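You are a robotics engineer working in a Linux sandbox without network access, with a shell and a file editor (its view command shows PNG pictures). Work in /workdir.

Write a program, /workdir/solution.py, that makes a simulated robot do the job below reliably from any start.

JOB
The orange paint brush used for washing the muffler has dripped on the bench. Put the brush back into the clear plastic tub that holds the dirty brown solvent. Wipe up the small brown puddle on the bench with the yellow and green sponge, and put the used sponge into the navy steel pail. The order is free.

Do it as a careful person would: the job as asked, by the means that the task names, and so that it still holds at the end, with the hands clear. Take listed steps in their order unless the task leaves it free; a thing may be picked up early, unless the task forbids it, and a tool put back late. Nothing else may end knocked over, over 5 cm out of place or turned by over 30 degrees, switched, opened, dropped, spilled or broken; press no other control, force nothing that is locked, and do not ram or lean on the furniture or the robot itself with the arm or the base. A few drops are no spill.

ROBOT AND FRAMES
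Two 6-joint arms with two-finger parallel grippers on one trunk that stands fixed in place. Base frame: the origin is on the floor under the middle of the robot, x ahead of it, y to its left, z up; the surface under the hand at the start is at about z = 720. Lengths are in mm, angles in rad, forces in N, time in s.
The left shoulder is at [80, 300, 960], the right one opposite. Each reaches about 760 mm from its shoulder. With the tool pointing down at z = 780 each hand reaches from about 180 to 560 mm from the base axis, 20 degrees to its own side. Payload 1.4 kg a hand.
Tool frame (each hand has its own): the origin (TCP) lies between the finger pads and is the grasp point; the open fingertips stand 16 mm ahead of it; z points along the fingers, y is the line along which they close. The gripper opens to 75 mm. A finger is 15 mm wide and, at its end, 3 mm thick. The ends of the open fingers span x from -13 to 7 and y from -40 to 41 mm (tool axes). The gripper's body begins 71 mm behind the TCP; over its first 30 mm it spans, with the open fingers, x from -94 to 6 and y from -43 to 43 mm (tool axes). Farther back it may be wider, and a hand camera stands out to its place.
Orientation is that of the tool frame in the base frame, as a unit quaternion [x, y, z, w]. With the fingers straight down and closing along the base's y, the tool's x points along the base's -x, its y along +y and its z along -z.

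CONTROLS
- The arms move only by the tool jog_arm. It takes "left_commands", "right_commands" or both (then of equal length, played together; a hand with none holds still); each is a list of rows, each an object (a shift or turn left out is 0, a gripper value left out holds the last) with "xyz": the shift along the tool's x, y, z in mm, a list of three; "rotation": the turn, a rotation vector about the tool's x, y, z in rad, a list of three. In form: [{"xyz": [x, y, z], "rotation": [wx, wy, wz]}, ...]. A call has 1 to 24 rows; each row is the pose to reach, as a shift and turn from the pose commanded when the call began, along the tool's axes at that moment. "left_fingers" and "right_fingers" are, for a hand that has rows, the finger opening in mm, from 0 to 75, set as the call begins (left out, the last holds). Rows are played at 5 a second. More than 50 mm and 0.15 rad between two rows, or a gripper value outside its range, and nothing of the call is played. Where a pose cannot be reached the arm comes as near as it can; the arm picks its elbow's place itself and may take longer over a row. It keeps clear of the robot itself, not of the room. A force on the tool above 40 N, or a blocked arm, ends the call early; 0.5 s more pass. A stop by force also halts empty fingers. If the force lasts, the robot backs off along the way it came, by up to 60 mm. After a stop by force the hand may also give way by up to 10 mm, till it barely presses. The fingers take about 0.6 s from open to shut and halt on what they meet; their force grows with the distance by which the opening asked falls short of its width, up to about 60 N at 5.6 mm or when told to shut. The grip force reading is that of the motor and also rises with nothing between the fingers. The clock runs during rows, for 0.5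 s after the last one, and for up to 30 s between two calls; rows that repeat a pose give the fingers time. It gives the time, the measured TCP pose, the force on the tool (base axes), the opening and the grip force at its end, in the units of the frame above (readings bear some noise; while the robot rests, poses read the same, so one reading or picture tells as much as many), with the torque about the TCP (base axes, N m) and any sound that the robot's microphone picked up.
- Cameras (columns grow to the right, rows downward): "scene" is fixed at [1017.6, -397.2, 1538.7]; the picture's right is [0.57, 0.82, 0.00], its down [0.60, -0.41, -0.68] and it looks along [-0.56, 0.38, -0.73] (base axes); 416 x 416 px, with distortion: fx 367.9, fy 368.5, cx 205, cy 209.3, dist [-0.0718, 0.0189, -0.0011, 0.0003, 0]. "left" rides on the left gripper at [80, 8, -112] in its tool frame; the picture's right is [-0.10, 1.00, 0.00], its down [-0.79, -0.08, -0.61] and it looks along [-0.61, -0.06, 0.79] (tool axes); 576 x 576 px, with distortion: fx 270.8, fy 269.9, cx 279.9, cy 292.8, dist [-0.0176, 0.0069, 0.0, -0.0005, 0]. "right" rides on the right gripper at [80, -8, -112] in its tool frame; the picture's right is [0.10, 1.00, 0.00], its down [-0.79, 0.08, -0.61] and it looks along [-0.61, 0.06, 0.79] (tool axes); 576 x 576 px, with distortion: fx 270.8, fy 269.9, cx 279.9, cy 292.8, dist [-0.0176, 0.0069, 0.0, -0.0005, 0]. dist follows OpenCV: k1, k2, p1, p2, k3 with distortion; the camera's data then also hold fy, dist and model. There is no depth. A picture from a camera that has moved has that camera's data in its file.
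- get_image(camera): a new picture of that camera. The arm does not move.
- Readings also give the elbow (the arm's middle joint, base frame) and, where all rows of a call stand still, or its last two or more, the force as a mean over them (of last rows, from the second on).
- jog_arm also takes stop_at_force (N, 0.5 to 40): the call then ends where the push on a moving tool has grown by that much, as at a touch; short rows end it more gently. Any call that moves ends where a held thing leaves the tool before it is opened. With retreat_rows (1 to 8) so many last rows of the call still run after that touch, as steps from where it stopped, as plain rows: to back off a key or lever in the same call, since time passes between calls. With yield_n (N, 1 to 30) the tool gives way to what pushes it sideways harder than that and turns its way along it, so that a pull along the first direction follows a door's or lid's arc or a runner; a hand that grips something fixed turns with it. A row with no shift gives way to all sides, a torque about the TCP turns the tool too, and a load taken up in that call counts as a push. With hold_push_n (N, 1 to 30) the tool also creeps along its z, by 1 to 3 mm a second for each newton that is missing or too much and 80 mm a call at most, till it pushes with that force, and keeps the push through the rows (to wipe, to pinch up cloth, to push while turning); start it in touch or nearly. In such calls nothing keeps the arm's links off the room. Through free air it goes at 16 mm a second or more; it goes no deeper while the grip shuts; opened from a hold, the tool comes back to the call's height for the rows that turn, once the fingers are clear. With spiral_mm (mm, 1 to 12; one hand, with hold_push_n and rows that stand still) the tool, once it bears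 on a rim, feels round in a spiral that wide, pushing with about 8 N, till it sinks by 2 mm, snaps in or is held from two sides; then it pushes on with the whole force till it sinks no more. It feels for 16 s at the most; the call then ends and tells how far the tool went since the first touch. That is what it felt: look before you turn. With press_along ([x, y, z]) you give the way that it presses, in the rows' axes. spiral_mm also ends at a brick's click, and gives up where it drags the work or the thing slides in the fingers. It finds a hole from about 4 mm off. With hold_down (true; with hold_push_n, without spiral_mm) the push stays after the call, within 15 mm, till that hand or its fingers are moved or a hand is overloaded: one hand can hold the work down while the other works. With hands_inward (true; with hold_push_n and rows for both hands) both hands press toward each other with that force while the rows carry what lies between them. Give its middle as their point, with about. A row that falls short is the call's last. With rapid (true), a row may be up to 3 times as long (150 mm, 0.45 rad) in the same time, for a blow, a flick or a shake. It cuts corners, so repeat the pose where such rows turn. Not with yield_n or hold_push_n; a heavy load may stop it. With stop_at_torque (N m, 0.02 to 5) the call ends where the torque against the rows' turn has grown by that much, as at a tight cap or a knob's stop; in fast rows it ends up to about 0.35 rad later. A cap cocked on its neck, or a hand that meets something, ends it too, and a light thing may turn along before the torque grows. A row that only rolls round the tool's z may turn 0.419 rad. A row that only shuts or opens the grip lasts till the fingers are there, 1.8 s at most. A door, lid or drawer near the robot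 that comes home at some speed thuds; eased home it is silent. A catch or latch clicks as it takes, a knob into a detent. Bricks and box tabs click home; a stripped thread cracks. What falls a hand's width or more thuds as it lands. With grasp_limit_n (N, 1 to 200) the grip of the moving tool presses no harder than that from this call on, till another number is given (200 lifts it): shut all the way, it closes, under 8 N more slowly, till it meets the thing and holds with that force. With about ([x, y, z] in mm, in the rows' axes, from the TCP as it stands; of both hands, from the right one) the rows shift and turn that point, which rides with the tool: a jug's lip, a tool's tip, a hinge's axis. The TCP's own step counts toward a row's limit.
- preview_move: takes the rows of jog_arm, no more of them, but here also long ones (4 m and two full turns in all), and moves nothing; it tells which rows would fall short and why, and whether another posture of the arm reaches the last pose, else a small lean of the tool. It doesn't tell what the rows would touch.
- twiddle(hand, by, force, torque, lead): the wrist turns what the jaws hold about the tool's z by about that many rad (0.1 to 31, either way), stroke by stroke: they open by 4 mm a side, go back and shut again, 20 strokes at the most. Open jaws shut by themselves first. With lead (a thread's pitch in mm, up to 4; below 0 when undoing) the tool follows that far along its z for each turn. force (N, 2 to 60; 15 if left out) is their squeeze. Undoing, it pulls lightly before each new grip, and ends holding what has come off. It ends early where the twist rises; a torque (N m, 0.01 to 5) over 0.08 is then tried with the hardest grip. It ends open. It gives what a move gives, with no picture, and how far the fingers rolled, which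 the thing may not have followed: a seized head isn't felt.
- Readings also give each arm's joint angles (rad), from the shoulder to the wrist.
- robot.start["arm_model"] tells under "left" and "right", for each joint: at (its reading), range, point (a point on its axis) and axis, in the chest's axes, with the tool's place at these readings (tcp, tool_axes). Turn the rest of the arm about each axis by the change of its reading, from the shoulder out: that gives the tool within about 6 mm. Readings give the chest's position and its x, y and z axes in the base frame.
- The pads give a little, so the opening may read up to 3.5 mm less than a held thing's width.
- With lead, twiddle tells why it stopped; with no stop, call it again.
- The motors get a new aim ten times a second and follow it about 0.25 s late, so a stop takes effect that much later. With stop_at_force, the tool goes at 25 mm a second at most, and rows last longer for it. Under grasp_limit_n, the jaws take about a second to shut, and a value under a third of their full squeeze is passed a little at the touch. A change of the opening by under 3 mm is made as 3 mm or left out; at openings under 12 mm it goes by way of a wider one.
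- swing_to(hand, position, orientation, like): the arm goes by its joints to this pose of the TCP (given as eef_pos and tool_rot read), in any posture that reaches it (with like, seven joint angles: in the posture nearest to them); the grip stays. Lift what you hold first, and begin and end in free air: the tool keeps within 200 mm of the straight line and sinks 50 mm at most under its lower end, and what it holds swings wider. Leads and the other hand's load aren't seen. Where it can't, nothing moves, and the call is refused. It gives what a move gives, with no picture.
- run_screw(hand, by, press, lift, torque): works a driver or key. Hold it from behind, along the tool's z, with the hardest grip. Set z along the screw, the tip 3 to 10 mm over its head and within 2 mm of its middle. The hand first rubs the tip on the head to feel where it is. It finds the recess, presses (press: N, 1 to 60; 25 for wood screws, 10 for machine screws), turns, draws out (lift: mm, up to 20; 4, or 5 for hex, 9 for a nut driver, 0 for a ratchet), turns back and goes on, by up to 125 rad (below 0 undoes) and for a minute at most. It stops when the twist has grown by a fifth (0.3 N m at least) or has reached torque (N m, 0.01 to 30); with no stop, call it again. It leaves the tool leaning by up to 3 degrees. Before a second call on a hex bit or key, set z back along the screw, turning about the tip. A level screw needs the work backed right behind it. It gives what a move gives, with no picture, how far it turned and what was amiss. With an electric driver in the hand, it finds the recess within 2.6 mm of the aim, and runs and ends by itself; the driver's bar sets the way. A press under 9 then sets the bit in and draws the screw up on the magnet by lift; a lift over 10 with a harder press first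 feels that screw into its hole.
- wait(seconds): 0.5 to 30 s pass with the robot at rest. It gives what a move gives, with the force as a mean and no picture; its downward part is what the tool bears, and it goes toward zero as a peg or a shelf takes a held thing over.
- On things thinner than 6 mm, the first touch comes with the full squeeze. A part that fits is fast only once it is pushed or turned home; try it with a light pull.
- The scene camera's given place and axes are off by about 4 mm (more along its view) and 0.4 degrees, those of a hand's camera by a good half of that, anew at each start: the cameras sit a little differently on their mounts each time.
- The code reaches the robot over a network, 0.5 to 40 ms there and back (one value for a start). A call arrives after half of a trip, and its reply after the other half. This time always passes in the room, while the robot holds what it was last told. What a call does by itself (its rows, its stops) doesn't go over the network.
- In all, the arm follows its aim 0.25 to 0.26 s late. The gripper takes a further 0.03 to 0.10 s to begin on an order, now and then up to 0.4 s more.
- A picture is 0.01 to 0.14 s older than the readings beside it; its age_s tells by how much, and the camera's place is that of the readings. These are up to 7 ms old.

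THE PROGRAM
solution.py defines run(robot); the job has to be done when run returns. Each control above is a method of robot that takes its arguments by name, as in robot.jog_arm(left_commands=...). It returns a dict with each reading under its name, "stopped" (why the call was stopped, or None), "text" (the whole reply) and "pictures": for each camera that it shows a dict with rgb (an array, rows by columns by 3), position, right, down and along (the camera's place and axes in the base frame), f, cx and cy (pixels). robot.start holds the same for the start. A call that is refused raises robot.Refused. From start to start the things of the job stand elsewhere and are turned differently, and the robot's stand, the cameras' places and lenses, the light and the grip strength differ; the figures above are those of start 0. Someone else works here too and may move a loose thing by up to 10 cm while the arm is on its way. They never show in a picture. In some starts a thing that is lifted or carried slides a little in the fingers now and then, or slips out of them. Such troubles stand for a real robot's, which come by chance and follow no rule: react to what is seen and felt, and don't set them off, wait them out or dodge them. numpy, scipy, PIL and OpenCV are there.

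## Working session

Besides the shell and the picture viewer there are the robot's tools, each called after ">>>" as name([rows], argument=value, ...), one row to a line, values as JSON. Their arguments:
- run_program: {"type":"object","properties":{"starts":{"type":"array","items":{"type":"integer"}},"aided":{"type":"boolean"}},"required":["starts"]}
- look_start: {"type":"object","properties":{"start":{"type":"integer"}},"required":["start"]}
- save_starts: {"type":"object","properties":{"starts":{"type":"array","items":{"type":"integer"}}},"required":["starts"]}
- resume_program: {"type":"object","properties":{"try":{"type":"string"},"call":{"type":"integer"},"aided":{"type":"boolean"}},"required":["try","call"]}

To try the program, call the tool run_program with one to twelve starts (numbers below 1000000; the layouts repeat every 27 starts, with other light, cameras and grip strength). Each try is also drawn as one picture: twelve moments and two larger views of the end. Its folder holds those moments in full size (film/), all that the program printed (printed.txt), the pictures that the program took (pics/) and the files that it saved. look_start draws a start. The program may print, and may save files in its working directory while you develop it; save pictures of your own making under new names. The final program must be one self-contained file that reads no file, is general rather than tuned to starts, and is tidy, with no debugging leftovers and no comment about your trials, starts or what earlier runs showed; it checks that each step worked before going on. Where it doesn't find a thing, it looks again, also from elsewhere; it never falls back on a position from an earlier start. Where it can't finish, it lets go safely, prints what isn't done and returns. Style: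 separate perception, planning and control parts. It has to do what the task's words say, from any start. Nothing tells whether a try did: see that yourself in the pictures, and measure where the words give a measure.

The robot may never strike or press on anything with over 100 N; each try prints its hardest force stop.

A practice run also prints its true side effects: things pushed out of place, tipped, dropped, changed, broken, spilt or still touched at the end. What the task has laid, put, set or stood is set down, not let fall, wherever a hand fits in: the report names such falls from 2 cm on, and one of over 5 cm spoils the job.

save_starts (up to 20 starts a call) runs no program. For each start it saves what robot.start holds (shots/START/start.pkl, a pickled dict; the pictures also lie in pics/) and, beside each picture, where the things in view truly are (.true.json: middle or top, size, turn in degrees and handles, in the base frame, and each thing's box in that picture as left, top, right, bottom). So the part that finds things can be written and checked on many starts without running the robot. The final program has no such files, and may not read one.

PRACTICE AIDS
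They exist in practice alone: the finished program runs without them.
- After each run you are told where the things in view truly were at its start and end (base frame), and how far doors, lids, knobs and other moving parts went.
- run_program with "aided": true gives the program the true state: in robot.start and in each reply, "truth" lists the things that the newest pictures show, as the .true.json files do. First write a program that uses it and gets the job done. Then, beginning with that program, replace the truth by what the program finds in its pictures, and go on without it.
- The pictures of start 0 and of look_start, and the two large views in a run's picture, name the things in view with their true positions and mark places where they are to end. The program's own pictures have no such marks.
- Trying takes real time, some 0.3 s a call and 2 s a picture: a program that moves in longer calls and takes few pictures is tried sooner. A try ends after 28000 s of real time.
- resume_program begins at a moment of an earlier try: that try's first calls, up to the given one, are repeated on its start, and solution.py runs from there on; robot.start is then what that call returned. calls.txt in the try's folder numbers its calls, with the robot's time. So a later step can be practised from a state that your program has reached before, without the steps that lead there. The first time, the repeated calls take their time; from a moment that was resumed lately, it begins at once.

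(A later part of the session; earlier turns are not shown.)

```bash
cd /workdir && cat src/e_*.py
```

```text
# ======================================================================================
# Planning: grasps, places to lay things, wiping strokes and moves of the pail
# ======================================================================================

PAD = np.array([-3.0, 0.0, FINGERTIP])
STRAIGHT_DOWN = 32.0
BRUSH_NECK = -11.0
OPENING = {"brush": 50.0, "sponge": FULL_OPENING}
TUB_OPENING, HOOK_OPENING = 42.0, 30.0
GENTLE_FALL, MOST_FALL = 18.0, 42.0
HARD_GRASP = 6.0
LEAST_SPARE, FAIR_SPARE, EASY_SPARE = 7.0, 15.0, 20.0


class Scene:
    """What is known of the bench. Things that are away are held or put away; lost ones must be found anew."""

    def __init__(self):
        self.things, self.puddle, self.bench, self.pail_home = {}, None, None, None
        self.away, self.lost = set(), set(MODELS)

    def note(self, found):
        """Takes a sighting in, unless a better one is at hand. Returns whether it is believed."""
        name = found.model.name
        if name in self.lost:
            self.things[name] = found
            if found.firm:
                self.lost.discard(name)
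            return True
        last = self.things[name]
        agrees = found.model is last.model and found.apart(last) < 12.0 + 2 * found.error
        if found.error < max(last.error + 1.0, 3.5) if agrees else found.firm:
            self.things[name] = found
        return agrees or found.firm

    def imagine(self, model, frame):
        """The scene as it would be with one thing elsewhere."""
        other = copy.copy(self)
        other.things = {**self.things, model.name: Sighting(model, frame)}
        return other

    def obstacles(self, without=None, hollow=None):
        shapes = [CHEST]
        for name, thing in self.things.items():
            if name == without:
                continue
            if name == "pail":
                shapes.append(Drum(thing.frame, hollow == name))
            elif name == "tub":
                shapes.append(Basin(thing.frame) if hollow == name else
                              Block(shifted(thing.frame, UP * TUB_SIZE[2] / 2), TUB_SIZE + (4.0, 4.0, 0.0)))
            else:
                shapes.append(Block(thing.frame, thing.size))
        return shapes


def first(candidates):
    return next(iter(candidates), None)


def cost_of(move):
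    return math.inf if move is None else move.cost


def heading(yaw):
    return np.array([math.cos(yaw), math.sin(yaw), 0.0])


def leaning_out(hand, point, lean, roll=0.0):
    """Tool axes that lean away from the hand's shoulder."""
    return turn("z", bearing(hand, point)) @ turn("y", -lean) @ downward(roll)


def tips_at(point, axes):
    """The tool pose with the middle of the fingertips at a point."""
    return pose(np.asarray(point, float) - axes @ PAD, axes)


def held_as(thing, tool):
    """The thing in the tool's axes, once the fingers have centred it."""
    frame = inverse(tool) @ thing.frame
    across = np.array([0.0, math.copysign(1.0, frame[1, 1]), 0.0])
    along = frame[:3, 0] * (1, 0, 1) / math.hypot(frame[0, 0], frame[2, 0])
    axes = np.column_stack([along, across, np.cross(along, across)])
    return Sighting(thing.model, pose(frame[:3, 3] * (1, 0, 1), axes))


def parking_pose(hand):
    return pose((320.0, 340.0 * SIDE[hand], 925.0), downward(0.0, 0.15))


def survey_poses(hand):
    side = SIDE[hand]
    for x, y, z, yaw, lean in ((400, 190, 930, -1.0, 0.1), (440, 60, 950, 0.5, 0.25), (380, 60, 930, -0.3, 0.1),
                               (330, 330, 930, 0.4, 0.3), (500, 260, 940, 0.0, 0.6), (300, 90, 920, -1.2, 0.0)):
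        place = (x, y * side, z)
        tool = pose(place, downward(yaw * side, lean))
        if reach(hand, tool) is None:
            tool = pose(place, leaning_out(hand, place, max(lean, 0.25), yaw * side - bearing(hand, place)))
        yield tool


def overlook(shape, point, scene, roll=0.0, distance=270.0):
    """A pose from which the hand's camera has a free view of a point."""
    for lean, extra in itertools.product(np.radians(range(0, 61, 10)), (0.0, 40.0, 80.0)):
        axes = leaning_out(shape.hand, point, lean, roll)
        sight = axes @ ((-0.05, 0.0, 1.0) if len(shape.load) else (-0.24, 0.0, 0.97))
        tool = pose(point - sight * (distance + extra) - axes @ (80.0, 0.0, -112.0), axes)
        if shape.room(tool, scene.obstacles() + [Floor()]) > 30.0:
            return tool
    return None


def hover(shape, tool, height, obstacles):
    """A pose that high over another, drawn back toward the shoulder as far as reach and room require."""
    back = -heading(bearing(shape.hand, tool[:3, 3]))
    poses = (shifted(tool, UP * height * share + back * way) for share in (1.0, 0.7) for way in (0, 15, 30, 50, 75))
    return first(above for above in poses if shape.room(above, obstacles, spare=4.0) > 8.0)


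def can_set_down(shape, tool, obstacles, margin, height=STRAIGHT_DOWN, spare=FAIR_SPARE):
    """Whether the hand can come straight down to a pose, with so much of the arm's length to spare."""
    return all(shape.room(shifted(tool, UP * rise), obstacles, spare - less) > margin
               for rise, less in ((0.0, 0.0), (height, 4.0), (height / 2, 4.0)))


class Move:
    """A hand's pose at work, reached straight down from rise above it, and the path that it follows from there."""

    def __init__(self, hand, tool, opening, rise=STRAIGHT_DOWN, path=(), cost=0.0, held=None):
        self.hand, self.tool, self.opening, self.rise = hand, tool, opening, rise
        self.path, self.cost, self.held = list(path), cost, held

    def carried(self, motion):
        """The same move on a thing that has made this motion."""
        other = copy.copy(self)
        other.tool, other.path = motion @ self.tool, [motion @ tool for tool in self.path]
        return other


def strain(hand, tool):
    """The cost of a pose close to the straight arm, which neither holds its place nor feels forces well."""
    return max(solve_joints(hand, tool)[1] + EASY_SPARE, 0.0) / 5.0


def grasps(hand, thing, scene, offsets, depth, leans, flips=(0.0, math.pi)):
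    """Feasible grasps, the easiest first. offsets maps places along the thing, seen from the camera, to costs."""
    options = []
    for flip, lean, side in itertools.product(flips, leans, (0, -6, 6, -12, 12)):
        axes = downward(flip, math.radians(lean), math.radians(side))
        for offset, cost in offsets(flip).items():
            tool = thing.frame @ tips_at((offset, 0.0, thing.size[2] / 2 - depth + abs(side) * 0.3), axes)
            options.append((cost + abs(lean - leans[0]) / 10 + abs(side) / 3 + strain(hand, tool), tool))
    opening = OPENING[thing.model.name]
    shape = HandShape(hand, opening)
    obstacles = scene.obstacles(thing.model.name, hollow="tub" if thing.model.name == "brush" else None)
    for cost, tool in sorted(options, key=lambda option: option[0]):
        if can_set_down(shape, tool, obstacles, 6.0, spare=LEAST_SPARE):
            yield Move(hand, tool, opening, cost=cost, held=held_as(thing, tool))


def brush_grasps(hand, brush, scene, flips=(0.0, math.pi)):
    return grasps(hand, brush, scene, lambda flip: {BRUSH_NECK - 3.0 * math.cos(flip): 0.0, 35.0: 3.0, -45.0: 5.0},
                  brush.size[2] - 1.0, [0, *range(-20, 0, 5), *range(5, 55, 5)], flips)


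def wiping_grasps(hand, sponge, scene):
    end = sponge.size[0] / 2 - 21.0
    return grasps(hand, sponge, scene, lambda flip: {0.0: 0.0, -end / 2: 1.2, end / 2: 1.2, -end: 3.0, end: 3.0},
                  21.0, [0, *range(-20, 0, 5), *range(5, 50, 5)])


def sponge_hardness(sponge, scene):
    """The cost of the easiest grasp of the sponge by either hand."""
    return min(cost_of(first(wiping_grasps(hand, sponge, scene))) for hand in HANDS)


def pail_grasps(hand, sponge, scene):
    """Shallow grasps that leave the sponge under the gripper's body, so that it reaches far into the pail."""
    end = sponge.size[0] / 2 - 22.0

    def offsets(flip):
        return {-end * math.cos(flip): 0.0, -end * math.cos(flip) / 2: 0.7, 0.0: 2.0}

    return grasps(hand, sponge, scene, offsets, 20.0, [0, -10, -5, 5, 10, 15, 20, 25, 30])


def plan_tub(hand, held, scene):
    """The move that leans the brush in the tub, bristles in the solvent and handle on the rim."""
    shape, tub, rise = HandShape(hand, TUB_OPENING), scene.things["tub"], TUB_SIZE[2] + 20.0
    obstacles = scene.obstacles("brush", hollow="tub")
    for askew, roll in itertools.product(np.radians([0, -10, 10, -18, 18]), (0, -10, 10, -20, 20)):
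        tip = np.array([64.0 - 12.0 * abs(askew), 62.0 * math.tan(askew), 4.0 + abs(roll) * 0.2])
        slope = math.atan2(TUB_SIZE[2] - tip[2], (tip[0] + TUB_SIZE[0] / 2 - 4.0) / math.cos(askew))
        axes = turn("z", askew) @ turn("y", slope) @ turn("x", math.radians(roll))
        brush = pose(tip - axes @ (held.size * (0.5, 0.0, -0.5)), axes)
        tools = [tub.frame @ pose(axes=turn("z", end)) @ brush @ inverse(held.frame) for end in (0.0, math.pi)]
        for tool in sorted(tools, key=lambda tool: abs(solve_joints(hand, tool)[0][5])):
            if can_set_down(shape, tool, obstacles, 6.0, rise):
                return Move(hand, tool, TUB_OPENING, rise)
    return None


def brush_for_tub(hand, brush, scene):
    """A grasp from which the brush can go into the tub, if possible also when it comes to sit tilted in the fingers."""
    def serves(grasp, tolerance):
        frames = (pose(axes=turn("y", tilt)) @ grasp.held.frame for tilt in (tolerance, -tolerance))
        return all(plan_tub(hand, Sighting(brush.model, frame), scene) for frame in frames)

    options = list(itertools.takewhile(lambda grasp: grasp.cost <= 4.0, brush_grasps(hand, brush, scene, flips=(0.0,))))
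    return first(grasp for tolerance in (0.16, 0.08, 0.0) for grasp in options if serves(grasp, tolerance))


def brush_grasp(hand, scene):
    """A grasp by which that hand can put the brush into the tub, or else the easiest of either hand."""
    brush = scene.things["brush"]
    easiest = (first(brush_grasps(each, brush, scene)) for each in HANDS)
    return brush_for_tub(hand, brush, scene) or min(easiest, key=cost_of)


def resting_places(model, scene, others=()):
    """Free places between the hands, the handiest first."""
    outline = box_balls(-model.size / 2, model.size / 2, 30.0)
    outline = outline[outline[:, 2] < -1.0]
    obstacles = scene.obstacles(model.name) + list(others)
    puddle = np.zeros((0, 2)) if scene.puddle is None else scene.puddle[::7]
    places = []
    for x, y, yaw in itertools.product(range(300, 541, 20), range(-120, 121, 30), range(0, 360, 15)):
        frame = flat_pose(x, y, math.radians(yaw), model.rest)
        balls = moved(frame, outline)
        edge, room = scene.bench.margin(balls).min(), clearance(balls, obstacles)
        if edge < 8.0 or room < 15.0:
            continue
        wet = np.min(rectangle_distance((puddle - (x, y)) @ frame[:2, :2], model.size[:2] / 2), initial=99.0)
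        far = max(np.linalg.norm(arm_base(hand)[:2] - (x, y)) for hand in HANDS)
        places.append((max(far, 450.0) + 2 * max(45.0 - edge, 0) + max(70.0 - room, 0) + 400.0 * (wet < 6.0)
                       + max(25.0 - wet, 0), frame))
    return [frame for _, frame in sorted(places, key=lambda place: place[0])]


def plan_resting(hand, held, scene, serves, others=()):
    """The tool pose that lays a held thing where serves(frame) holds, or None."""
    shape = HandShape(hand, OPENING[held.model.name], held)
    obstacles = scene.obstacles(held.model.name)
    places = resting_places(held.model, scene, others)
    within_reach = (frame for margin in (12.0, 5.0) for frame in places
                    if can_set_down(shape, frame @ inverse(held.frame), obstacles, margin))
    frame = first(frame for frame in itertools.islice(within_reach, 150) if serves(frame))
    return None if frame is None else frame @ inverse(held.frame)


def drag_move(hand, sponge, way, obstacles):
    """The tips of the shut fingers on the sponge's top, so far back that friction on the bench does not tip it over.

    The hand is rolled on its side, so that neither the fingers' broad roots nor its body come close to anything.
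    """
    shape, along = HandShape(hand, 0.0), way / np.linalg.norm(way)
    top = sponge.place + UP * sponge.size[2] / 2

    def inside(points):
        return -rectangle_distance(apply(inverse(sponge.frame), points)[:, :2], sponge.size[:2] / 2).max()

    def pressing(point, turned, lean, roll):
        axes = downward(bearing(hand, top) + math.radians(turned), math.radians(lean)) @ turn("z", math.radians(roll))
        return pose(point - axes @ (PAD + (0.0, math.copysign(3.0, roll), 0.0)), axes)

    def free(tool):
        return can_set_down(shape, shifted(tool, -UP * 6.0), obstacles, 6.0)

    backs = [back for back in (20.0, 14.0, 26.0) if inside([top + along * (1.3 * sponge.size[2] - back)]) >= 4.0]
    for lean, back, turned, roll in itertools.product(range(10, 65, 5), backs, (0, 12, -12, 25, -25), (90, -90)):
        start = pressing(top - along * back, turned, lean, roll)
        if inside(apply(start, [PAD + (x, 0.0, 0.0) for x in (-8.0, 8.0)])) < 6.0 or not free(start):
            continue
        for last_lean in (*range(10, lean, 5), lean):
            end = pressing(top - along * back + way, turned, last_lean, roll)
            if all(free(between(start, end, share)) for share in (1.0, 0.7, 0.35)):
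                return Move(hand, start, 0.0, path=[end])
    return None


def plan_drag(sponge, scene):
    """The move that slides the sponge to where it is easier to grasp, even if it ends a little off that place."""
    outline = box_balls(-sponge.size / 2, sponge.size / 2, 20.0)
    obstacles = scene.obstacles("sponge")
    snug = min(14.0, clearance(moved(sponge.frame, outline), obstacles) - 2.0)
    options = []
    for hand, swerve, length in itertools.product(HANDS, np.radians(range(-180, 180, 15)), (35, 50, 65, 85, 110)):
        way = -length * heading(bearing(hand, sponge.place) + swerve)
        path = [moved(shifted(sponge.frame, way * share), outline) for share in (0.3, 0.65, 1.0)]
        if min(clearance(balls, obstacles) for balls in path) > snug and scene.bench.margin(path[-1]).min() > 15.0:
            far = np.linalg.norm((sponge.place + way - arm_base(hand))[:2])
            options.append((swerve ** 2 + (far + length) / 100, hand, way))
    best, least, hardness = None, math.inf, sponge_hardness(sponge, scene)
    for cost, hand, way in sorted(options, key=lambda option: option[0]):
        limit = min(least, cost + hardness)
        move = drag_move(hand, sponge, way, obstacles) if cost < limit else None
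        for yaw in yaw_of(sponge.frame) + np.arange(4) * math.pi / 2:
            if move is not None and cost < limit:
                end = Sighting(sponge.model, shifted(sponge.frame, way + 14.0 * heading(yaw)))
                cost += min(sponge_hardness(end, scene), 14.0) / 4
        if move is not None and cost < limit:
            best, least = move, cost
    return best


class WipingPlan:
    """Strokes that lead a held sponge over as much of the puddle as there is room for."""

    LANES, SPOTS = np.arange(-72.0, 73.0, 6.0), np.arange(-80.0, 81.0, 8.0)
    MARGIN, SOFTNESS, SPARE, SHORTEST = 11.0, 7.0, 10.0, 5

    def __init__(self, hand, held, scene, puddle):
        self.hand, self.held, self.middle = hand, held, puddle.mean(axis=0)
        self.shape, self.obstacles = HandShape(hand, 45.0, held), scene.obstacles("sponge", hollow="tub")
        self.shape.load[:, 3] = -self.SOFTNESS
        self.rooms, self.strokes = {}, []
        left = puddle - self.middle
        while len(left) > 0 and len(self.strokes) < 5:
            stroke, worth = self._best_stroke(left)
            if stroke is None:
                break
            self.strokes.append(stroke)
            left = left[worth == 0]
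        self.left, self.share = left + self.middle, 1.0 - len(left) / len(puddle)

    def is_free(self, stroke, scene):
        obstacles = scene.obstacles("sponge", hollow="tub")
        return all(self.shape.room(between(stroke.tool, stroke.path[0], share), obstacles, 0.0) > 3.0
                   for share in (0.0, 0.5, 1.0))

    def _tool(self, yaw, lane, spot):
        return flat_pose(*self.middle, yaw, self.held.model.rest) @ pose((lane, spot, 0.0)) @ inverse(self.held.frame)

    def _room(self, *place):
        if place not in self.rooms:
            self.rooms[place] = self.shape.room(self._tool(*place), self.obstacles, self.SPARE)
        return self.rooms[place]

    def _worth(self, points, lane, low, high):
        """How surely a stroke wipes each point: not at all close to the sponge's edge, fully well inside it."""
        depth = -rectangle_distance(points - (lane, (low + high) / 2), (self.held.size[0] / 2, (high - low) / 2 + 22.0))
        return np.where(depth > 7.0, np.minimum(0.5 + depth / 50.0, 1.0), 0.0)

    def _best_stroke(self, points):
        options = []
        for yaw in np.radians(range(0, 360, 15)):
            local = points @ turn("z", yaw)[:2, :2]
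            centre, half = (local[:, 1].max() + local[:, 1].min()) / 2, max(np.ptp(local[:, 1]) / 2, 36.0)
            spots = self.SPOTS[np.abs(self.SPOTS - centre) <= half + 16.0]
            twisted = 0.02 * abs(solve_joints(self.hand, self._tool(yaw, 0.0, 0.0))[0][5])
            for lane in self.LANES:
                hope = self._worth(local, lane, -200.0, 200.0).mean() * (1.0 - twisted)
                options.append((hope, twisted, yaw, lane, spots, local, centre, half))
        best, best_worth, most = None, None, 0.02
        for hope, twisted, yaw, lane, spots, local, centre, half in sorted(options, key=lambda option: -option[0]):
            if hope <= most + 0.01:
                break
            runs = itertools.groupby(spots, lambda spot: self._room(yaw, lane, spot) > self.MARGIN)
            run = max((list(run) for free, run in runs if free), key=len, default=[])
            while len(run) > 9 and max(centre - run[0], run[-1] - centre) > half:
                run.pop(0 if centre - run[0] > run[-1] - centre else -1)
            if len(run) >= self.SHORTEST:
                worth = self._worth(local, lane, run[0], run[-1])
                merit = worth.mean() * (1.0 - twisted) * min(1.0, 0.8 + len(run) / 45)
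                stroke = self._stroke(yaw, lane, (run[0], run[-1])) if merit > most else None
                if stroke is not None:
                    best, best_worth, most = stroke, worth, merit
        return best, best_worth

    def _stroke(self, yaw, lane, ends):
        """The stroke from its roomier end; where that is tight, the hand comes down from above the tub's rim."""
        start, end = sorted(ends, key=lambda spot: -self._room(yaw, lane, spot))
        tool = self._tool(yaw, lane, start)
        rise = STRAIGHT_DOWN if self._room(yaw, lane, start) > 24.0 else TUB_SIZE[2] + 14.0
        if not can_set_down(self.shape, tool, self.obstacles, self.MARGIN - 3.0, rise, self.SPARE):
            return None
        return Move(self.hand, tool, None, rise, [self._tool(yaw, lane, end)])


def sponge_for_wiping(sponge, scene, puddle):
    """The grasp of either hand that best joins ease with a free run over the puddle, or None."""
    best, least, tried = None, math.inf, set()
    for grasp in heapq.merge(*(wiping_grasps(hand, sponge, scene) for hand in HANDS), key=cost_of):
        if best is not None and grasp.cost > min(least - 0.5, HARD_GRASP + 1.0):
            break
        frame = grasp.held.frame
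        kind = grasp.hand, round(frame[0, 3] / 15.0), round(frame[2, 0] / frame[0, 0] / 0.17)
        if kind not in tried:
            tried.add(kind)
            cost = grasp.cost + 60.0 * (1.0 - WipingPlan(grasp.hand, grasp.held, scene, puddle).share)
            if cost < least:
                best, least = grasp, cost
    return best


def plan_lowering(hand, held, scene):
    """The move down into the pail; its cost is how far the sponge is then from lying on the pail's floor."""
    pail = scene.things["pail"]
    wall, shape = Drum(pail.frame, hollow=True), HandShape(hand, FULL_OPENING, held)
    obstacles = scene.obstacles("sponge", hollow="pail")
    options = []
    for roll, lean, tip, back in itertools.product(range(-100, 101, 20), range(-5, 26, 5), (0, -8), range(20, 51, 5)):
        axes = leaning_out(hand, pail.place, math.radians(lean), math.radians(roll)) @ turn("y", -math.radians(tip))
        tool = pose(pail.place + UP * 400.0 - axes @ (-back, 0.0, -60.0), axes)
        load = moved(tool, shape.load)
        if np.linalg.norm(load[:, :2] - pail.place[:2], axis=1).max() > PAIL_RADIUS - 11.0:
            continue
        to_rim = wall.headroom(moved(tool, np.vstack([shape.fingers, shape.body])), 6.0)
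        bottom = shifted(tool, -UP * min(to_rim, load[:, 2].min() - BENCH - PAIL_FLOOR))
        fall = (bottom @ held.frame)[2, 3] - held.model.rest - PAIL_FLOOR
        if fall < MOST_FALL and reach(hand, bottom) is not None:
            options.append((fall + abs(roll) / 60 + abs(tip) / 4, fall, bottom))
    axis = np.cross(heading(bearing(hand, pail.place)), UP)
    for _, fall, bottom in sorted(options, key=lambda option: option[0])[:60]:
        rise = BENCH + PAIL_HEIGHT + 22.0 - shape.tips(bottom)[:, 2].min()
        pivot = apply(bottom, (-20.0, 0.0, -10.0))
        for extra in (0.0, 0.12, 0.24, 0.36, 0.5):
            way = [pose(pivot + UP * rise * share) @ twist(np.r_[0, 0, 0, axis * extra * max(share - 0.3, 0) / 0.7])
                   @ shifted(bottom, -pivot) for share in np.linspace(1, 0, 9)]
            if all(reach(hand, tool, spare=5.0) is not None for tool in way) and all(
                    clearance(shape.whole(solve_joints(hand, tool)[0]), obstacles) > 4.5 for tool in way):
                return Move(hand, way[0], FULL_OPENING, 0.0, way[1:], fall)
    return None


def sponge_for_pail(hand, sponge, scene, most_fall):
    """A grasp from which the sponge can be lowered that near to the pail's floor."""
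    options = itertools.islice(pail_grasps(hand, sponge, scene), 4)
    return first(grasp for grasp in options if cost_of(plan_lowering(hand, grasp.held, scene)) <= most_fall)


def plan_pail_move(hand, scene, goal):
    """The move that pushes the pail to a place farther out, or draws it by its rim to a nearer one."""
    pail = scene.things["pail"]
    way = (goal - pail.place) * LEVEL
    pushing = way @ heading(bearing(hand, pail.place)) > 0
    facing = way / np.linalg.norm(way) * (1 if pushing else -1)
    opening, slack = (FULL_OPENING, 16.0) if pushing else (HOOK_OPENING, 10.0)
    shape = HandShape(hand, opening)
    wall, obstacles = Drum(pail.frame, hollow=True), scene.obstacles("pail")
    heights = (75.0, 100.0) if pushing else (PAIL_HEIGHT - 28.0, PAIL_HEIGHT - 16.0)
    leans = (*range(50, 76, 5), 40, 30) if pushing else range(25, 81, 5)
    for spare, height, lean in itertools.product((FAIR_SPARE, LEAST_SPARE), heights, leans):
        axes = downward(math.atan2(facing[1], facing[0]), math.radians(lean))
        tool = tips_at(pail.place + UP * height - facing * (PAIL_RADIUS + 25.0 if pushing else 0.0), axes)
        nudge = way / np.linalg.norm(way)
        touch = first(shifted(tool, nudge * gone) for gone in range(100)
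                      if clearance(moved(shifted(tool, nudge * gone), shape.fingers), [wall]) < 0.5)
        start, end = shifted(touch, -nudge * slack), shifted(touch, way + nudge * RIM_OVERHANG * pushing)
        rise = STRAIGHT_DOWN if pushing else PAIL_HEIGHT - height + 20.0
        if can_set_down(shape, start, obstacles + [wall], 2.0, rise, spare) and all(
                can_set_down(shape, between(start, end, share), obstacles, 10.0, rise, spare) for share in (0.5, 1.0)):
            return Move(hand, start, opening, rise, [end])
    return None


def pail_places(hand, scene):
    """Places nearer to the hand's shoulder to which the pail can be drawn."""
    pail, base = scene.things["pail"], arm_base(hand)
    obstacles = scene.obstacles("pail")
    ring = np.column_stack([Pail.RING * PAIL_RADIUS + UP * 15.0, np.zeros(len(Pail.RING))])
    snug = min(20.0, clearance(moved(pail.frame, ring), obstacles) - 2.0)
    for swerve, distance in itertools.product((0, -5, -10, -16, 5), (490.0, 470.0, 510.0, 450.0)):
        place = base + distance * heading(bearing(hand, pail.place) + SIDE[hand] * -math.radians(swerve))
        place[2] = BENCH
        path = [moved(pose(pail.place + (place - pail.place) * share), ring) for share in (0.25, 0.5, 0.75, 1.0)]
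        if (np.linalg.norm(place - pail.place) > 15.0 and scene.bench.margin(path[-1]).min() > 15.0
                and min(clearance(balls, obstacles) for balls in path) > snug
                and plan_pail_move(hand, scene, place) is not None):
            yield place
```

```bash
cd /workdir && cat src/g_*.py src/h_*.py
```

```text
# ======================================================================================
# Control: skills made of looks and motions
# ======================================================================================

GRIP_FORCE = {"brush": 30.0, "sponge": 10.0}
SQUEEZED = {"brush": 0.0, "sponge": 0.65}
TOUCHING, WIPING, DRAGGING = 4.0, 12.0, 24.0
SHEDDING = 20.0


class Worker:
    """The robot's skills. The soft arms press by aiming beyond what they touch."""

    def __init__(self, robot):
        start = robot.start
        self.calibration = Calibration(
            {hand: inverse(read_tool(start, hand)) @ View(hand, start["pictures"][hand]).given for hand in HANDS})
        self.arms = {hand: Arm(robot, hand, self.calibration) for hand in HANDS}
        self.scene = Scene()
        self.lookout = Lookout(robot, self.calibration, self.arms, self.scene)

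    def holder(self, name):
        return first(arm for arm in self.arms.values() if arm.held is not None and arm.held.model.name == name)

    def travel(self, arm, goal):
        """Goes to a pose in free air, with an eye on the pail where the way leads close by it."""
        other = self.arms[opposite(arm.hand)]
        route = plan_route(arm.shape, arm.joints, solve_joints(arm.hand, goal)[0],
                           self.scene.obstacles() + [Floor(), Cluster(other.balls)])
        if route is None:
            raise Setback("there is no free way")
        pail = self.scene.things.get("pail")
        for count, stage in enumerate(split_route(arm.shape, arm.joints, route, pail)):
            if count > 0:
                self.lookout.look("scene")
                if self.scene.things["pail"].apart(pail) > 20.0:
                    raise Setback("the pail has moved")
            arm.swing(stage)
        if np.linalg.norm(arm.miss(goal)) > 35.0:
            arm.command = read_tool(arm.reading, arm.hand)
            raise Setback(f"the {arm.hand} arm has fallen short")

    def rise(self, arm):
        above = hover(arm.shape, arm.aim, 45.0, self.scene.obstacles())
        if above is not None:
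            arm.slide(above)

    def park(self, hand):
        arm, goal = self.arms[hand], parking_pose(hand)
        if np.linalg.norm(arm.miss(goal)) > 30.0:
            self.travel(arm, goal)

    def use(self, hand):
        """The arm of that hand, once the other one is out of its way."""
        self.park(opposite(hand))
        return self.arms[hand]

    def view_from(self, hand, tool):
        self.travel(self.use(hand), tool)
        return self.lookout.look(hand)

    def views_of(self, hand, point, rolls=(0.0,)):
        """Pictures of a point, one for each roll of the hand for which there is room."""
        for roll in rolls:
            tool = overlook(self.arms[hand].shape, point, self.scene, roll)
            if tool is not None:
                yield self.view_from(hand, tool)

    def search(self, name):
        """Makes sure of where a thing is: looks from the fixed camera, over its likely places and all about."""
        things = self.scene.things

        def views():
            last = things.get(name)
            yield self.lookout.look("scene")
            for thing in filter(None, dict.fromkeys((things.get(name), last))):
                yield from self.views_of(nearer_hand(thing.place), thing.place, (0.0, 0.8, -0.8))
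            for hand in HANDS:
                for tool in survey_poses(hand):
                    yield self.view_from(hand, tool)

        if name not in self.scene.lost:
            return things[name]
        seen = []
        for view in views():
            seen = [view] + seen[:2] if view.camera in HANDS else seen
            if name in self.scene.lost and name in OPENING and len(seen) == 3:
                found = find_anyhow(name, seen)
                if found is not None:
                    self.scene.note(found)
            if name not in self.scene.lost:
                return things[name]
        raise Impasse(f"the {name} is nowhere to be seen")

    def close_in(self, name, plan):
        """Brings a hand over a thing in steps, till it is seen where the plan has it. Returns the arm and the move.

        Where the thing does not show, the hand steps back to look; if it has not moved, the hand was hiding it.
        Where there is no plan, the thing may have been seen wrongly, so it gets a closer look before the next turn.
        """
        move, thing, hidden = None, self.search(name), False
        for step in range(8):
            move = move or plan()
            if move is None:
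                list(self.views_of(nearer_hand(thing.place), thing.place, (0.5, -0.5)))
                raise Setback(f"there is no way to work on the {name}")
            arm = self.use(move.hand)
            held, low = arm.held, shifted(move.tool, UP * move.rise)
            if held is None:
                arm.open_to(move.opening)
            high, way = hover(arm.shape, low, 50.0, self.scene.obstacles()), difference(arm.aim, low)
            close = high is None or step > 0 and np.linalg.norm(way[:3]) < 110.0 and np.linalg.norm(way[3:]) < 0.4
            self.travel(arm, low if close else high)
            if not self.lookout.sights(name, move.hand) and close and not hidden:
                self.scene.lost.add(name)
                close, hidden = False, self.search(name).apart(thing) < 15.0
            seen = self.scene.things[name]
            changed = seen.model is not thing.model or seen.apart(thing) > 7.0 or arm.held is not held
            move, thing = None if changed else move.carried(thing.motion_to(seen)), seen
            if close and not changed:
                drift = pose(self.lookout.drift(arm.hand))
                seen.frame = drift @ seen.frame
                return arm, move.carried(drift)
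        raise Setback(f"the {name} does not stay in place")

    @staticmethod
    def grip(arm, thing):
        """Shuts the fingers on a thing; on the sponge only part of the way, or else it would fold and slide out."""
        with contextlib.suppress(Setback):
            arm.fingers(SQUEEZED[thing.model.name] * thing.size[1], GRIP_FORCE[thing.model.name])

    def take(self, name, plan):
        arm, grasp = self.close_in(name, plan)
        with arm.lowered(grasp.tool, TOUCHING if name == "brush" else 0.0):
            self.grip(arm, grasp.held)
            if arm.empty or arm.width > grasp.opening - 10.0:
                arm.open_to(grasp.opening)
                self.scene.lost.add(name)
                raise Setback(f"the fingers have missed the {name}")
            arm.held = held_as(self.scene.things.pop(name), arm.pose)
            self.scene.away.add(name)
        self.lookout.look(arm.hand)
        return arm

    def expect(self, thing):
        """Notes that a thing which was away should now lie about there on the bench."""
        model = thing.model
        self.scene.things[model.name] = Sighting(model, flat_pose(*thing.place[:2], yaw_of(thing.frame), model.rest))
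        self.scene.away.discard(model.name)
        self.scene.lost.add(model.name)

    def recover(self, arm):
        """Takes note if the held thing has left the fingers, and lifts a hand that has stopped close to the bench."""
        if arm.held is not None:
            load = arm.load
            self.grip(arm, load)
            if arm.empty:
                arm.open_to(OPENING[load.model.name])
                self.expect(load)
        if clearance(arm.shape.tips(arm.pose), [Floor()]) < 2 * SAG:
            self.rise(arm)

    @staticmethod
    def let_go(arm):
        """Opens the fingers. A sponge may cling to one of them, so they are shut just above it, which sheds it."""
        name, bottom = arm.held.model.name, arm.aim
        rise = BENCH + PAIL_FLOOR + arm.held.size[2] + 8.0 + SAG - apply(bottom, PAD)[2]
        for _ in range(3 if name == "sponge" else 0):
            arm.open_to(OPENING[name])
            arm.nudge(UP * max(rise, 0.0), step=10.0)
            arm.fingers(SHEDDING, GRIP_FORCE[name])
            if arm.width < SHEDDING + 5.0:
                break
            arm.slide(bottom)
        arm.open_to(OPENING[name])

    def lay(self, arm, tool):
        """Sets the held thing down on the bench."""
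        name, low = arm.held.model.name, shifted(tool, UP * STRAIGHT_DOWN)
        self.use(arm.hand)
        self.travel(arm, low)
        self.lookout.look(arm.hand)
        if not can_set_down(arm.shape, tool, self.scene.obstacles(), 4.0):
            raise Setback(f"the place for the {name} is no longer free")
        with arm.lowered(tool, TOUCHING):
            self.expect(arm.load)
            self.let_go(arm)
        self.rise(arm)
        self.lookout.look(arm.hand)

    def drag_sponge(self):
        arm, move = self.close_in("sponge", lambda: plan_drag(self.scene.things["sponge"], self.scene))
        sponge = self.scene.things["sponge"]
        with arm.lowered(move.tool, DRAGGING):
            self.expect(Sighting(sponge.model, shifted(sponge.frame, move.path[0][:3, 3] - move.tool[:3, 3])))
            arm.haul(move.path[0], 8.0)
            arm.ease(move.path[0])
        self.rise(arm)
        self.lookout.look(arm.hand)

    def wipe(self, arm, plan):
        """Rubs the held sponge to and fro along each stroke."""
        self.use(arm.hand)
        for stroke in plan.strokes:
            self.travel(arm, shifted(stroke.tool, UP * stroke.rise))
            self.lookout.look(arm.hand)
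            if not plan.is_free(stroke, self.scene):
                raise Setback("the way over the puddle is no longer free")
            with arm.lowered(stroke.tool, WIPING):
                origin = arm.aim
                for goal in (stroke.path[0], stroke.tool):
                    arm.haul(goal, 6.0, step=12.0)
                arm.slide(origin)

    def lean_brush(self, arm):
        """Leans the held brush in the tub."""
        _, move = self.close_in("tub", lambda: plan_tub(arm.hand, arm.held, self.scene))
        with arm.lowered(move.tool, TOUCHING / 2):
            self.scene.things["brush"] = arm.load
            arm.open_to(min(move.opening, arm.width + 20.0))

    def move_pail(self, goal):
        """Slides the pail to a place, and notes where it stood before the robot first touched it."""
        hand, pail = nearer_hand(goal), self.search("pail")

        def plan():
            if self.scene.things["pail"].apart(pail) > 25.0:
                raise Setback("the pail has moved")
            return plan_pail_move(hand, self.scene, goal)

        arm, move = self.close_in("pail", plan)
        if self.scene.pail_home is None:
            self.scene.pail_home = self.scene.things["pail"].place
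        way = move.path[0][:3, 3] - move.tool[:3, 3]
        with arm.lowered(move.tool):
            self.expect(Sighting(MODELS["pail"][0], pose(goal)))
            arm.haul(move.path[0], 5.0, step=8.0)
            arm.ease(shifted(move.path[0], -way * 14.0 / np.linalg.norm(way)))
        self.rise(arm)
        self.lookout.look(hand)

    def lower_sponge(self, arm):
        """Lowers the held sponge to the pail's floor, lets go and comes out by the same way."""
        _, move = self.close_in("pail", lambda: plan_lowering(arm.hand, arm.held, self.scene))
        gone = [arm.aim]
        try:
            for tool in move.path[:1] + move.path[1::2]:
                arm.follow(tool)
                if arm.miss(tool)[2] < -20.0:
                    raise Setback("the hand has met something on its way into the pail")
                gone.append(arm.aim)
            self.let_go(arm)
        finally:
            arm.slide(*[tool for tool in gone[::-1] if tool[2, 3] > arm.aim[2, 3]], step=10.0)
            self.rise(arm)


# ======================================================================================
# The job
# ======================================================================================

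class Job:
    """The steps of the job. Each does what is needed next, and returns True once it has seen that it is done."""

    TURNS = 16
    WIPING_PASSES = 5

    def __init__(self, robot):
        self.robot, self.worker = robot, Worker(robot)
        self.scene, self.lookout = self.worker.scene, self.worker.lookout
        self.survey_left = [(hand, tool) for part in (slice(3), slice(3, None))
                            for hand in HANDS for tool in list(survey_poses(hand))[part]]
        self.unwiped, self.passes, self.fresh_grasp = None, 0, False
        self.most_fall = GENTLE_FALL

    def attempt(self, step):
        """Repeats a step till it is done. Returns None then, or else what stood in its way."""
        trouble = "it could not be confirmed"
        for _ in range(self.TURNS):
            try:
                if step():
                    return None
            except Impasse as impasse:
                return str(impasse)
            except (Setback, self.robot.Refused) as setback:
                trouble = str(setback)
                for arm in self.worker.arms.values():
                    with contextlib.suppress(Setback, self.robot.Refused):
                        self.worker.recover(arm)
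        return trouble

    def survey(self):
        """Looks the bench over from several sides, till the things and the puddle have been found."""
        scene = self.scene
        while self.survey_left:
            self.worker.view_from(*self.survey_left.pop(0))
            if len(self.survey_left) <= 6:
                self.lookout.review()
                scene.bench = BenchOutline(self.worker.calibration)
                scene.puddle = find_puddle(self.lookout.views, list(scene.things.values()), scene.bench)
                if scene.puddle is not None and not scene.lost:
                    break
        self.unwiped = scene.puddle
        return True

    def set_aside(self, arm, serves=None, others=()):
        """Lays the held thing on the bench, if possible at a place for which serves(thing) holds."""
        model = arm.held.model
        tool = None
        if serves is not None:
            tool = plan_resting(arm.hand, arm.held, self.scene, lambda frame: serves(Sighting(model, frame)), others)
        if tool is None:
            tool = plan_resting(arm.hand, arm.held, self.scene, lambda frame: True)
        if tool is None:
            raise Setback(f"there is no free place for the {model.name}")
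        self.worker.lay(arm, tool)

    def return_brush(self):
        """Takes the brush and leans it in the tub; where the grasp does not serve, by way of the bench."""
        worker, scene = self.worker, self.scene
        tub = worker.search("tub")
        hand = nearer_hand(tub.place)
        if worker.holder("brush") is None:
            if "brush" in scene.away:
                return self.check_brush(hand)
            if brush_in_tub(worker.search("brush"), tub):
                scene.away.add("brush")
                return True
            worker.take("brush", lambda: brush_grasp(hand, scene))
        arm = worker.holder("brush")
        if plan_tub(arm.hand, arm.held, scene) is None:
            self.set_aside(arm, lambda brush: cost_of(brush_for_tub(hand, brush, scene)) <= 3.0)
        else:
            worker.lean_brush(arm)
        return False

    def check_brush(self, hand):
        """Looks from two sides whether the brush lies in the tub."""
        worker, scene = self.worker, self.scene
        views = list(worker.views_of(hand, scene.things["tub"].place + UP * 30.0, (0.7, -0.7)))
        brush = find_anyhow("brush", views, [scene.things["brush"].frame]) if views else None
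        if brush is None:
            worker.expect(scene.things["brush"])
            return False
        scene.things["brush"] = brush
        if not brush_in_tub(brush, scene.things["tub"]):
            scene.away.discard("brush")
        return "brush" in scene.away

    def wipe_puddle(self):
        """Wipes and looks in turn till no stain shows, with a new grasp where the old one does not reach."""
        worker, scene = self.worker, self.scene
        if scene.puddle is None:
            raise Impasse("no puddle has been found")
        arm = worker.holder("sponge")
        if self.unwiped is None:
            self.unwiped = self.check_puddle(arm)
        if len(self.unwiped) == 0:
            return True
        if self.passes >= self.WIPING_PASSES:
            raise Impasse("a stain remains")
        if arm is None:
            self.fetch_sponge()
            return False
        plan = WipingPlan(arm.hand, arm.held, scene, self.unwiped)
        if plan.share > (0.0 if self.fresh_grasp else 0.6):
            self.unwiped, self.passes, self.fresh_grasp = None, self.passes + 1, False
            worker.wipe(arm, plan)
        else:
            self.passes += self.fresh_grasp
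            self.set_aside(arm)
        return False

    def fetch_sponge(self):
        """Takes the sponge for wiping, or first draws it nearer if it is hard to grasp."""
        worker, scene = self.worker, self.scene
        sponge = worker.search("sponge")
        if sponge_hardness(sponge, scene) > HARD_GRASP and plan_drag(sponge, scene) is not None:
            worker.drag_sponge()
        else:
            worker.take("sponge", lambda: sponge_for_wiping(scene.things["sponge"], scene, self.unwiped))
            self.fresh_grasp = True

    def check_puddle(self, arm):
        """Points all over what is left of the puddle; all of it if its place cannot be seen."""
        puddle = self.scene.puddle
        middle, views = np.append(puddle.mean(axis=0), BENCH), []
        hand = nearer_hand(middle) if arm is None else arm.hand
        for view in self.worker.views_of(hand, middle, (0.6, -0.6, 0.0, 1.2)):
            views.append(view)
            remains = puddle_remains(views, list(self.scene.things.values()), puddle) if len(views) > 1 else None
            if remains is not None:
                return remains
        return puddle

    def scene_for_sponge(self):
        """The scene with the pail where a hand can reach down to its floor."""
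        pail = self.worker.search("pail")
        hand = nearer_hand(pail.place)
        if np.linalg.norm((pail.place - arm_base(hand))[:2]) < 520.0:
            return self.scene
        place = first(pail_places(hand, self.scene))
        return self.scene if place is None else self.scene.imagine(pail.model, pose(place))

    def bin_sponge(self):
        """Sets the sponge down in the pail, which is first drawn nearer if it stands too far out."""
        worker, scene = self.worker, self.scene
        hand = nearer_hand(worker.search("pail").place)
        arm = worker.holder("sponge")
        if arm is None and "sponge" in scene.away | scene.lost and self.check_sponge(hand):
            return True
        if arm is not None and cost_of(plan_lowering(arm.hand, arm.held, scene)) <= self.most_fall:
            worker.lower_sponge(arm)
            return False
        ready = self.scene_for_sponge()
        if arm is not None:
            self.set_aside(arm, lambda sponge: sponge_for_pail(hand, sponge, ready, GENTLE_FALL) is not None,
                           [Drum(ready.things["pail"].frame)])
        elif ready is not scene:
            worker.search("sponge")
            worker.move_pail(ready.things["pail"].place)
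        else:
            worker.take("sponge", lambda: sponge_for_pail(hand, scene.things["sponge"], scene, GENTLE_FALL)
                        or sponge_for_pail(hand, scene.things["sponge"], scene, MOST_FALL))
            self.most_fall = MOST_FALL
        return False

    def check_sponge(self, hand):
        """Looks whether the sponge lies in the pail."""
        scene = self.scene
        views = self.worker.views_of(hand, scene.things["pail"].place + UP * 60.0, (0.0, 0.8))
        if any(sponge_in_pail(view, scene.things["pail"]) for view in views):
            scene.things.pop("sponge", None)
            scene.away.add("sponge")
            return True
        if "sponge" in scene.away:
            self.worker.expect(Sighting(MODELS["sponge"][0], scene.things["pail"].frame))
        return False

    def restore_pail(self):
        home = self.scene.pail_home
        if home is None or np.linalg.norm(self.worker.search("pail").place - home) < 20.0:
            return True
        self.worker.move_pail(home)
        return False

    def clear_hands(self):
        for arm in self.worker.arms.values():
            if arm.held is not None:
                self.set_aside(arm)
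        for hand in HANDS:
            self.worker.park(hand)
        return True


def run(robot):
    job = Job(robot)
    for step, undone in ((job.survey, "the bench has not been looked over"),
                         (job.return_brush, "the brush is not in the tub"),
                         (job.wipe_puddle, "the puddle is not wiped up"),
                         (job.bin_sponge, "the sponge is not in the pail"),
                         (job.restore_pail, "the pail is not back in its place"),
                         (job.clear_hands, "the hands are not clear")):
        trouble = job.attempt(step)
        if trouble is not None:
            print(f"Not done: {undone} ({trouble}).")
            job.attempt(job.clear_hands)
```

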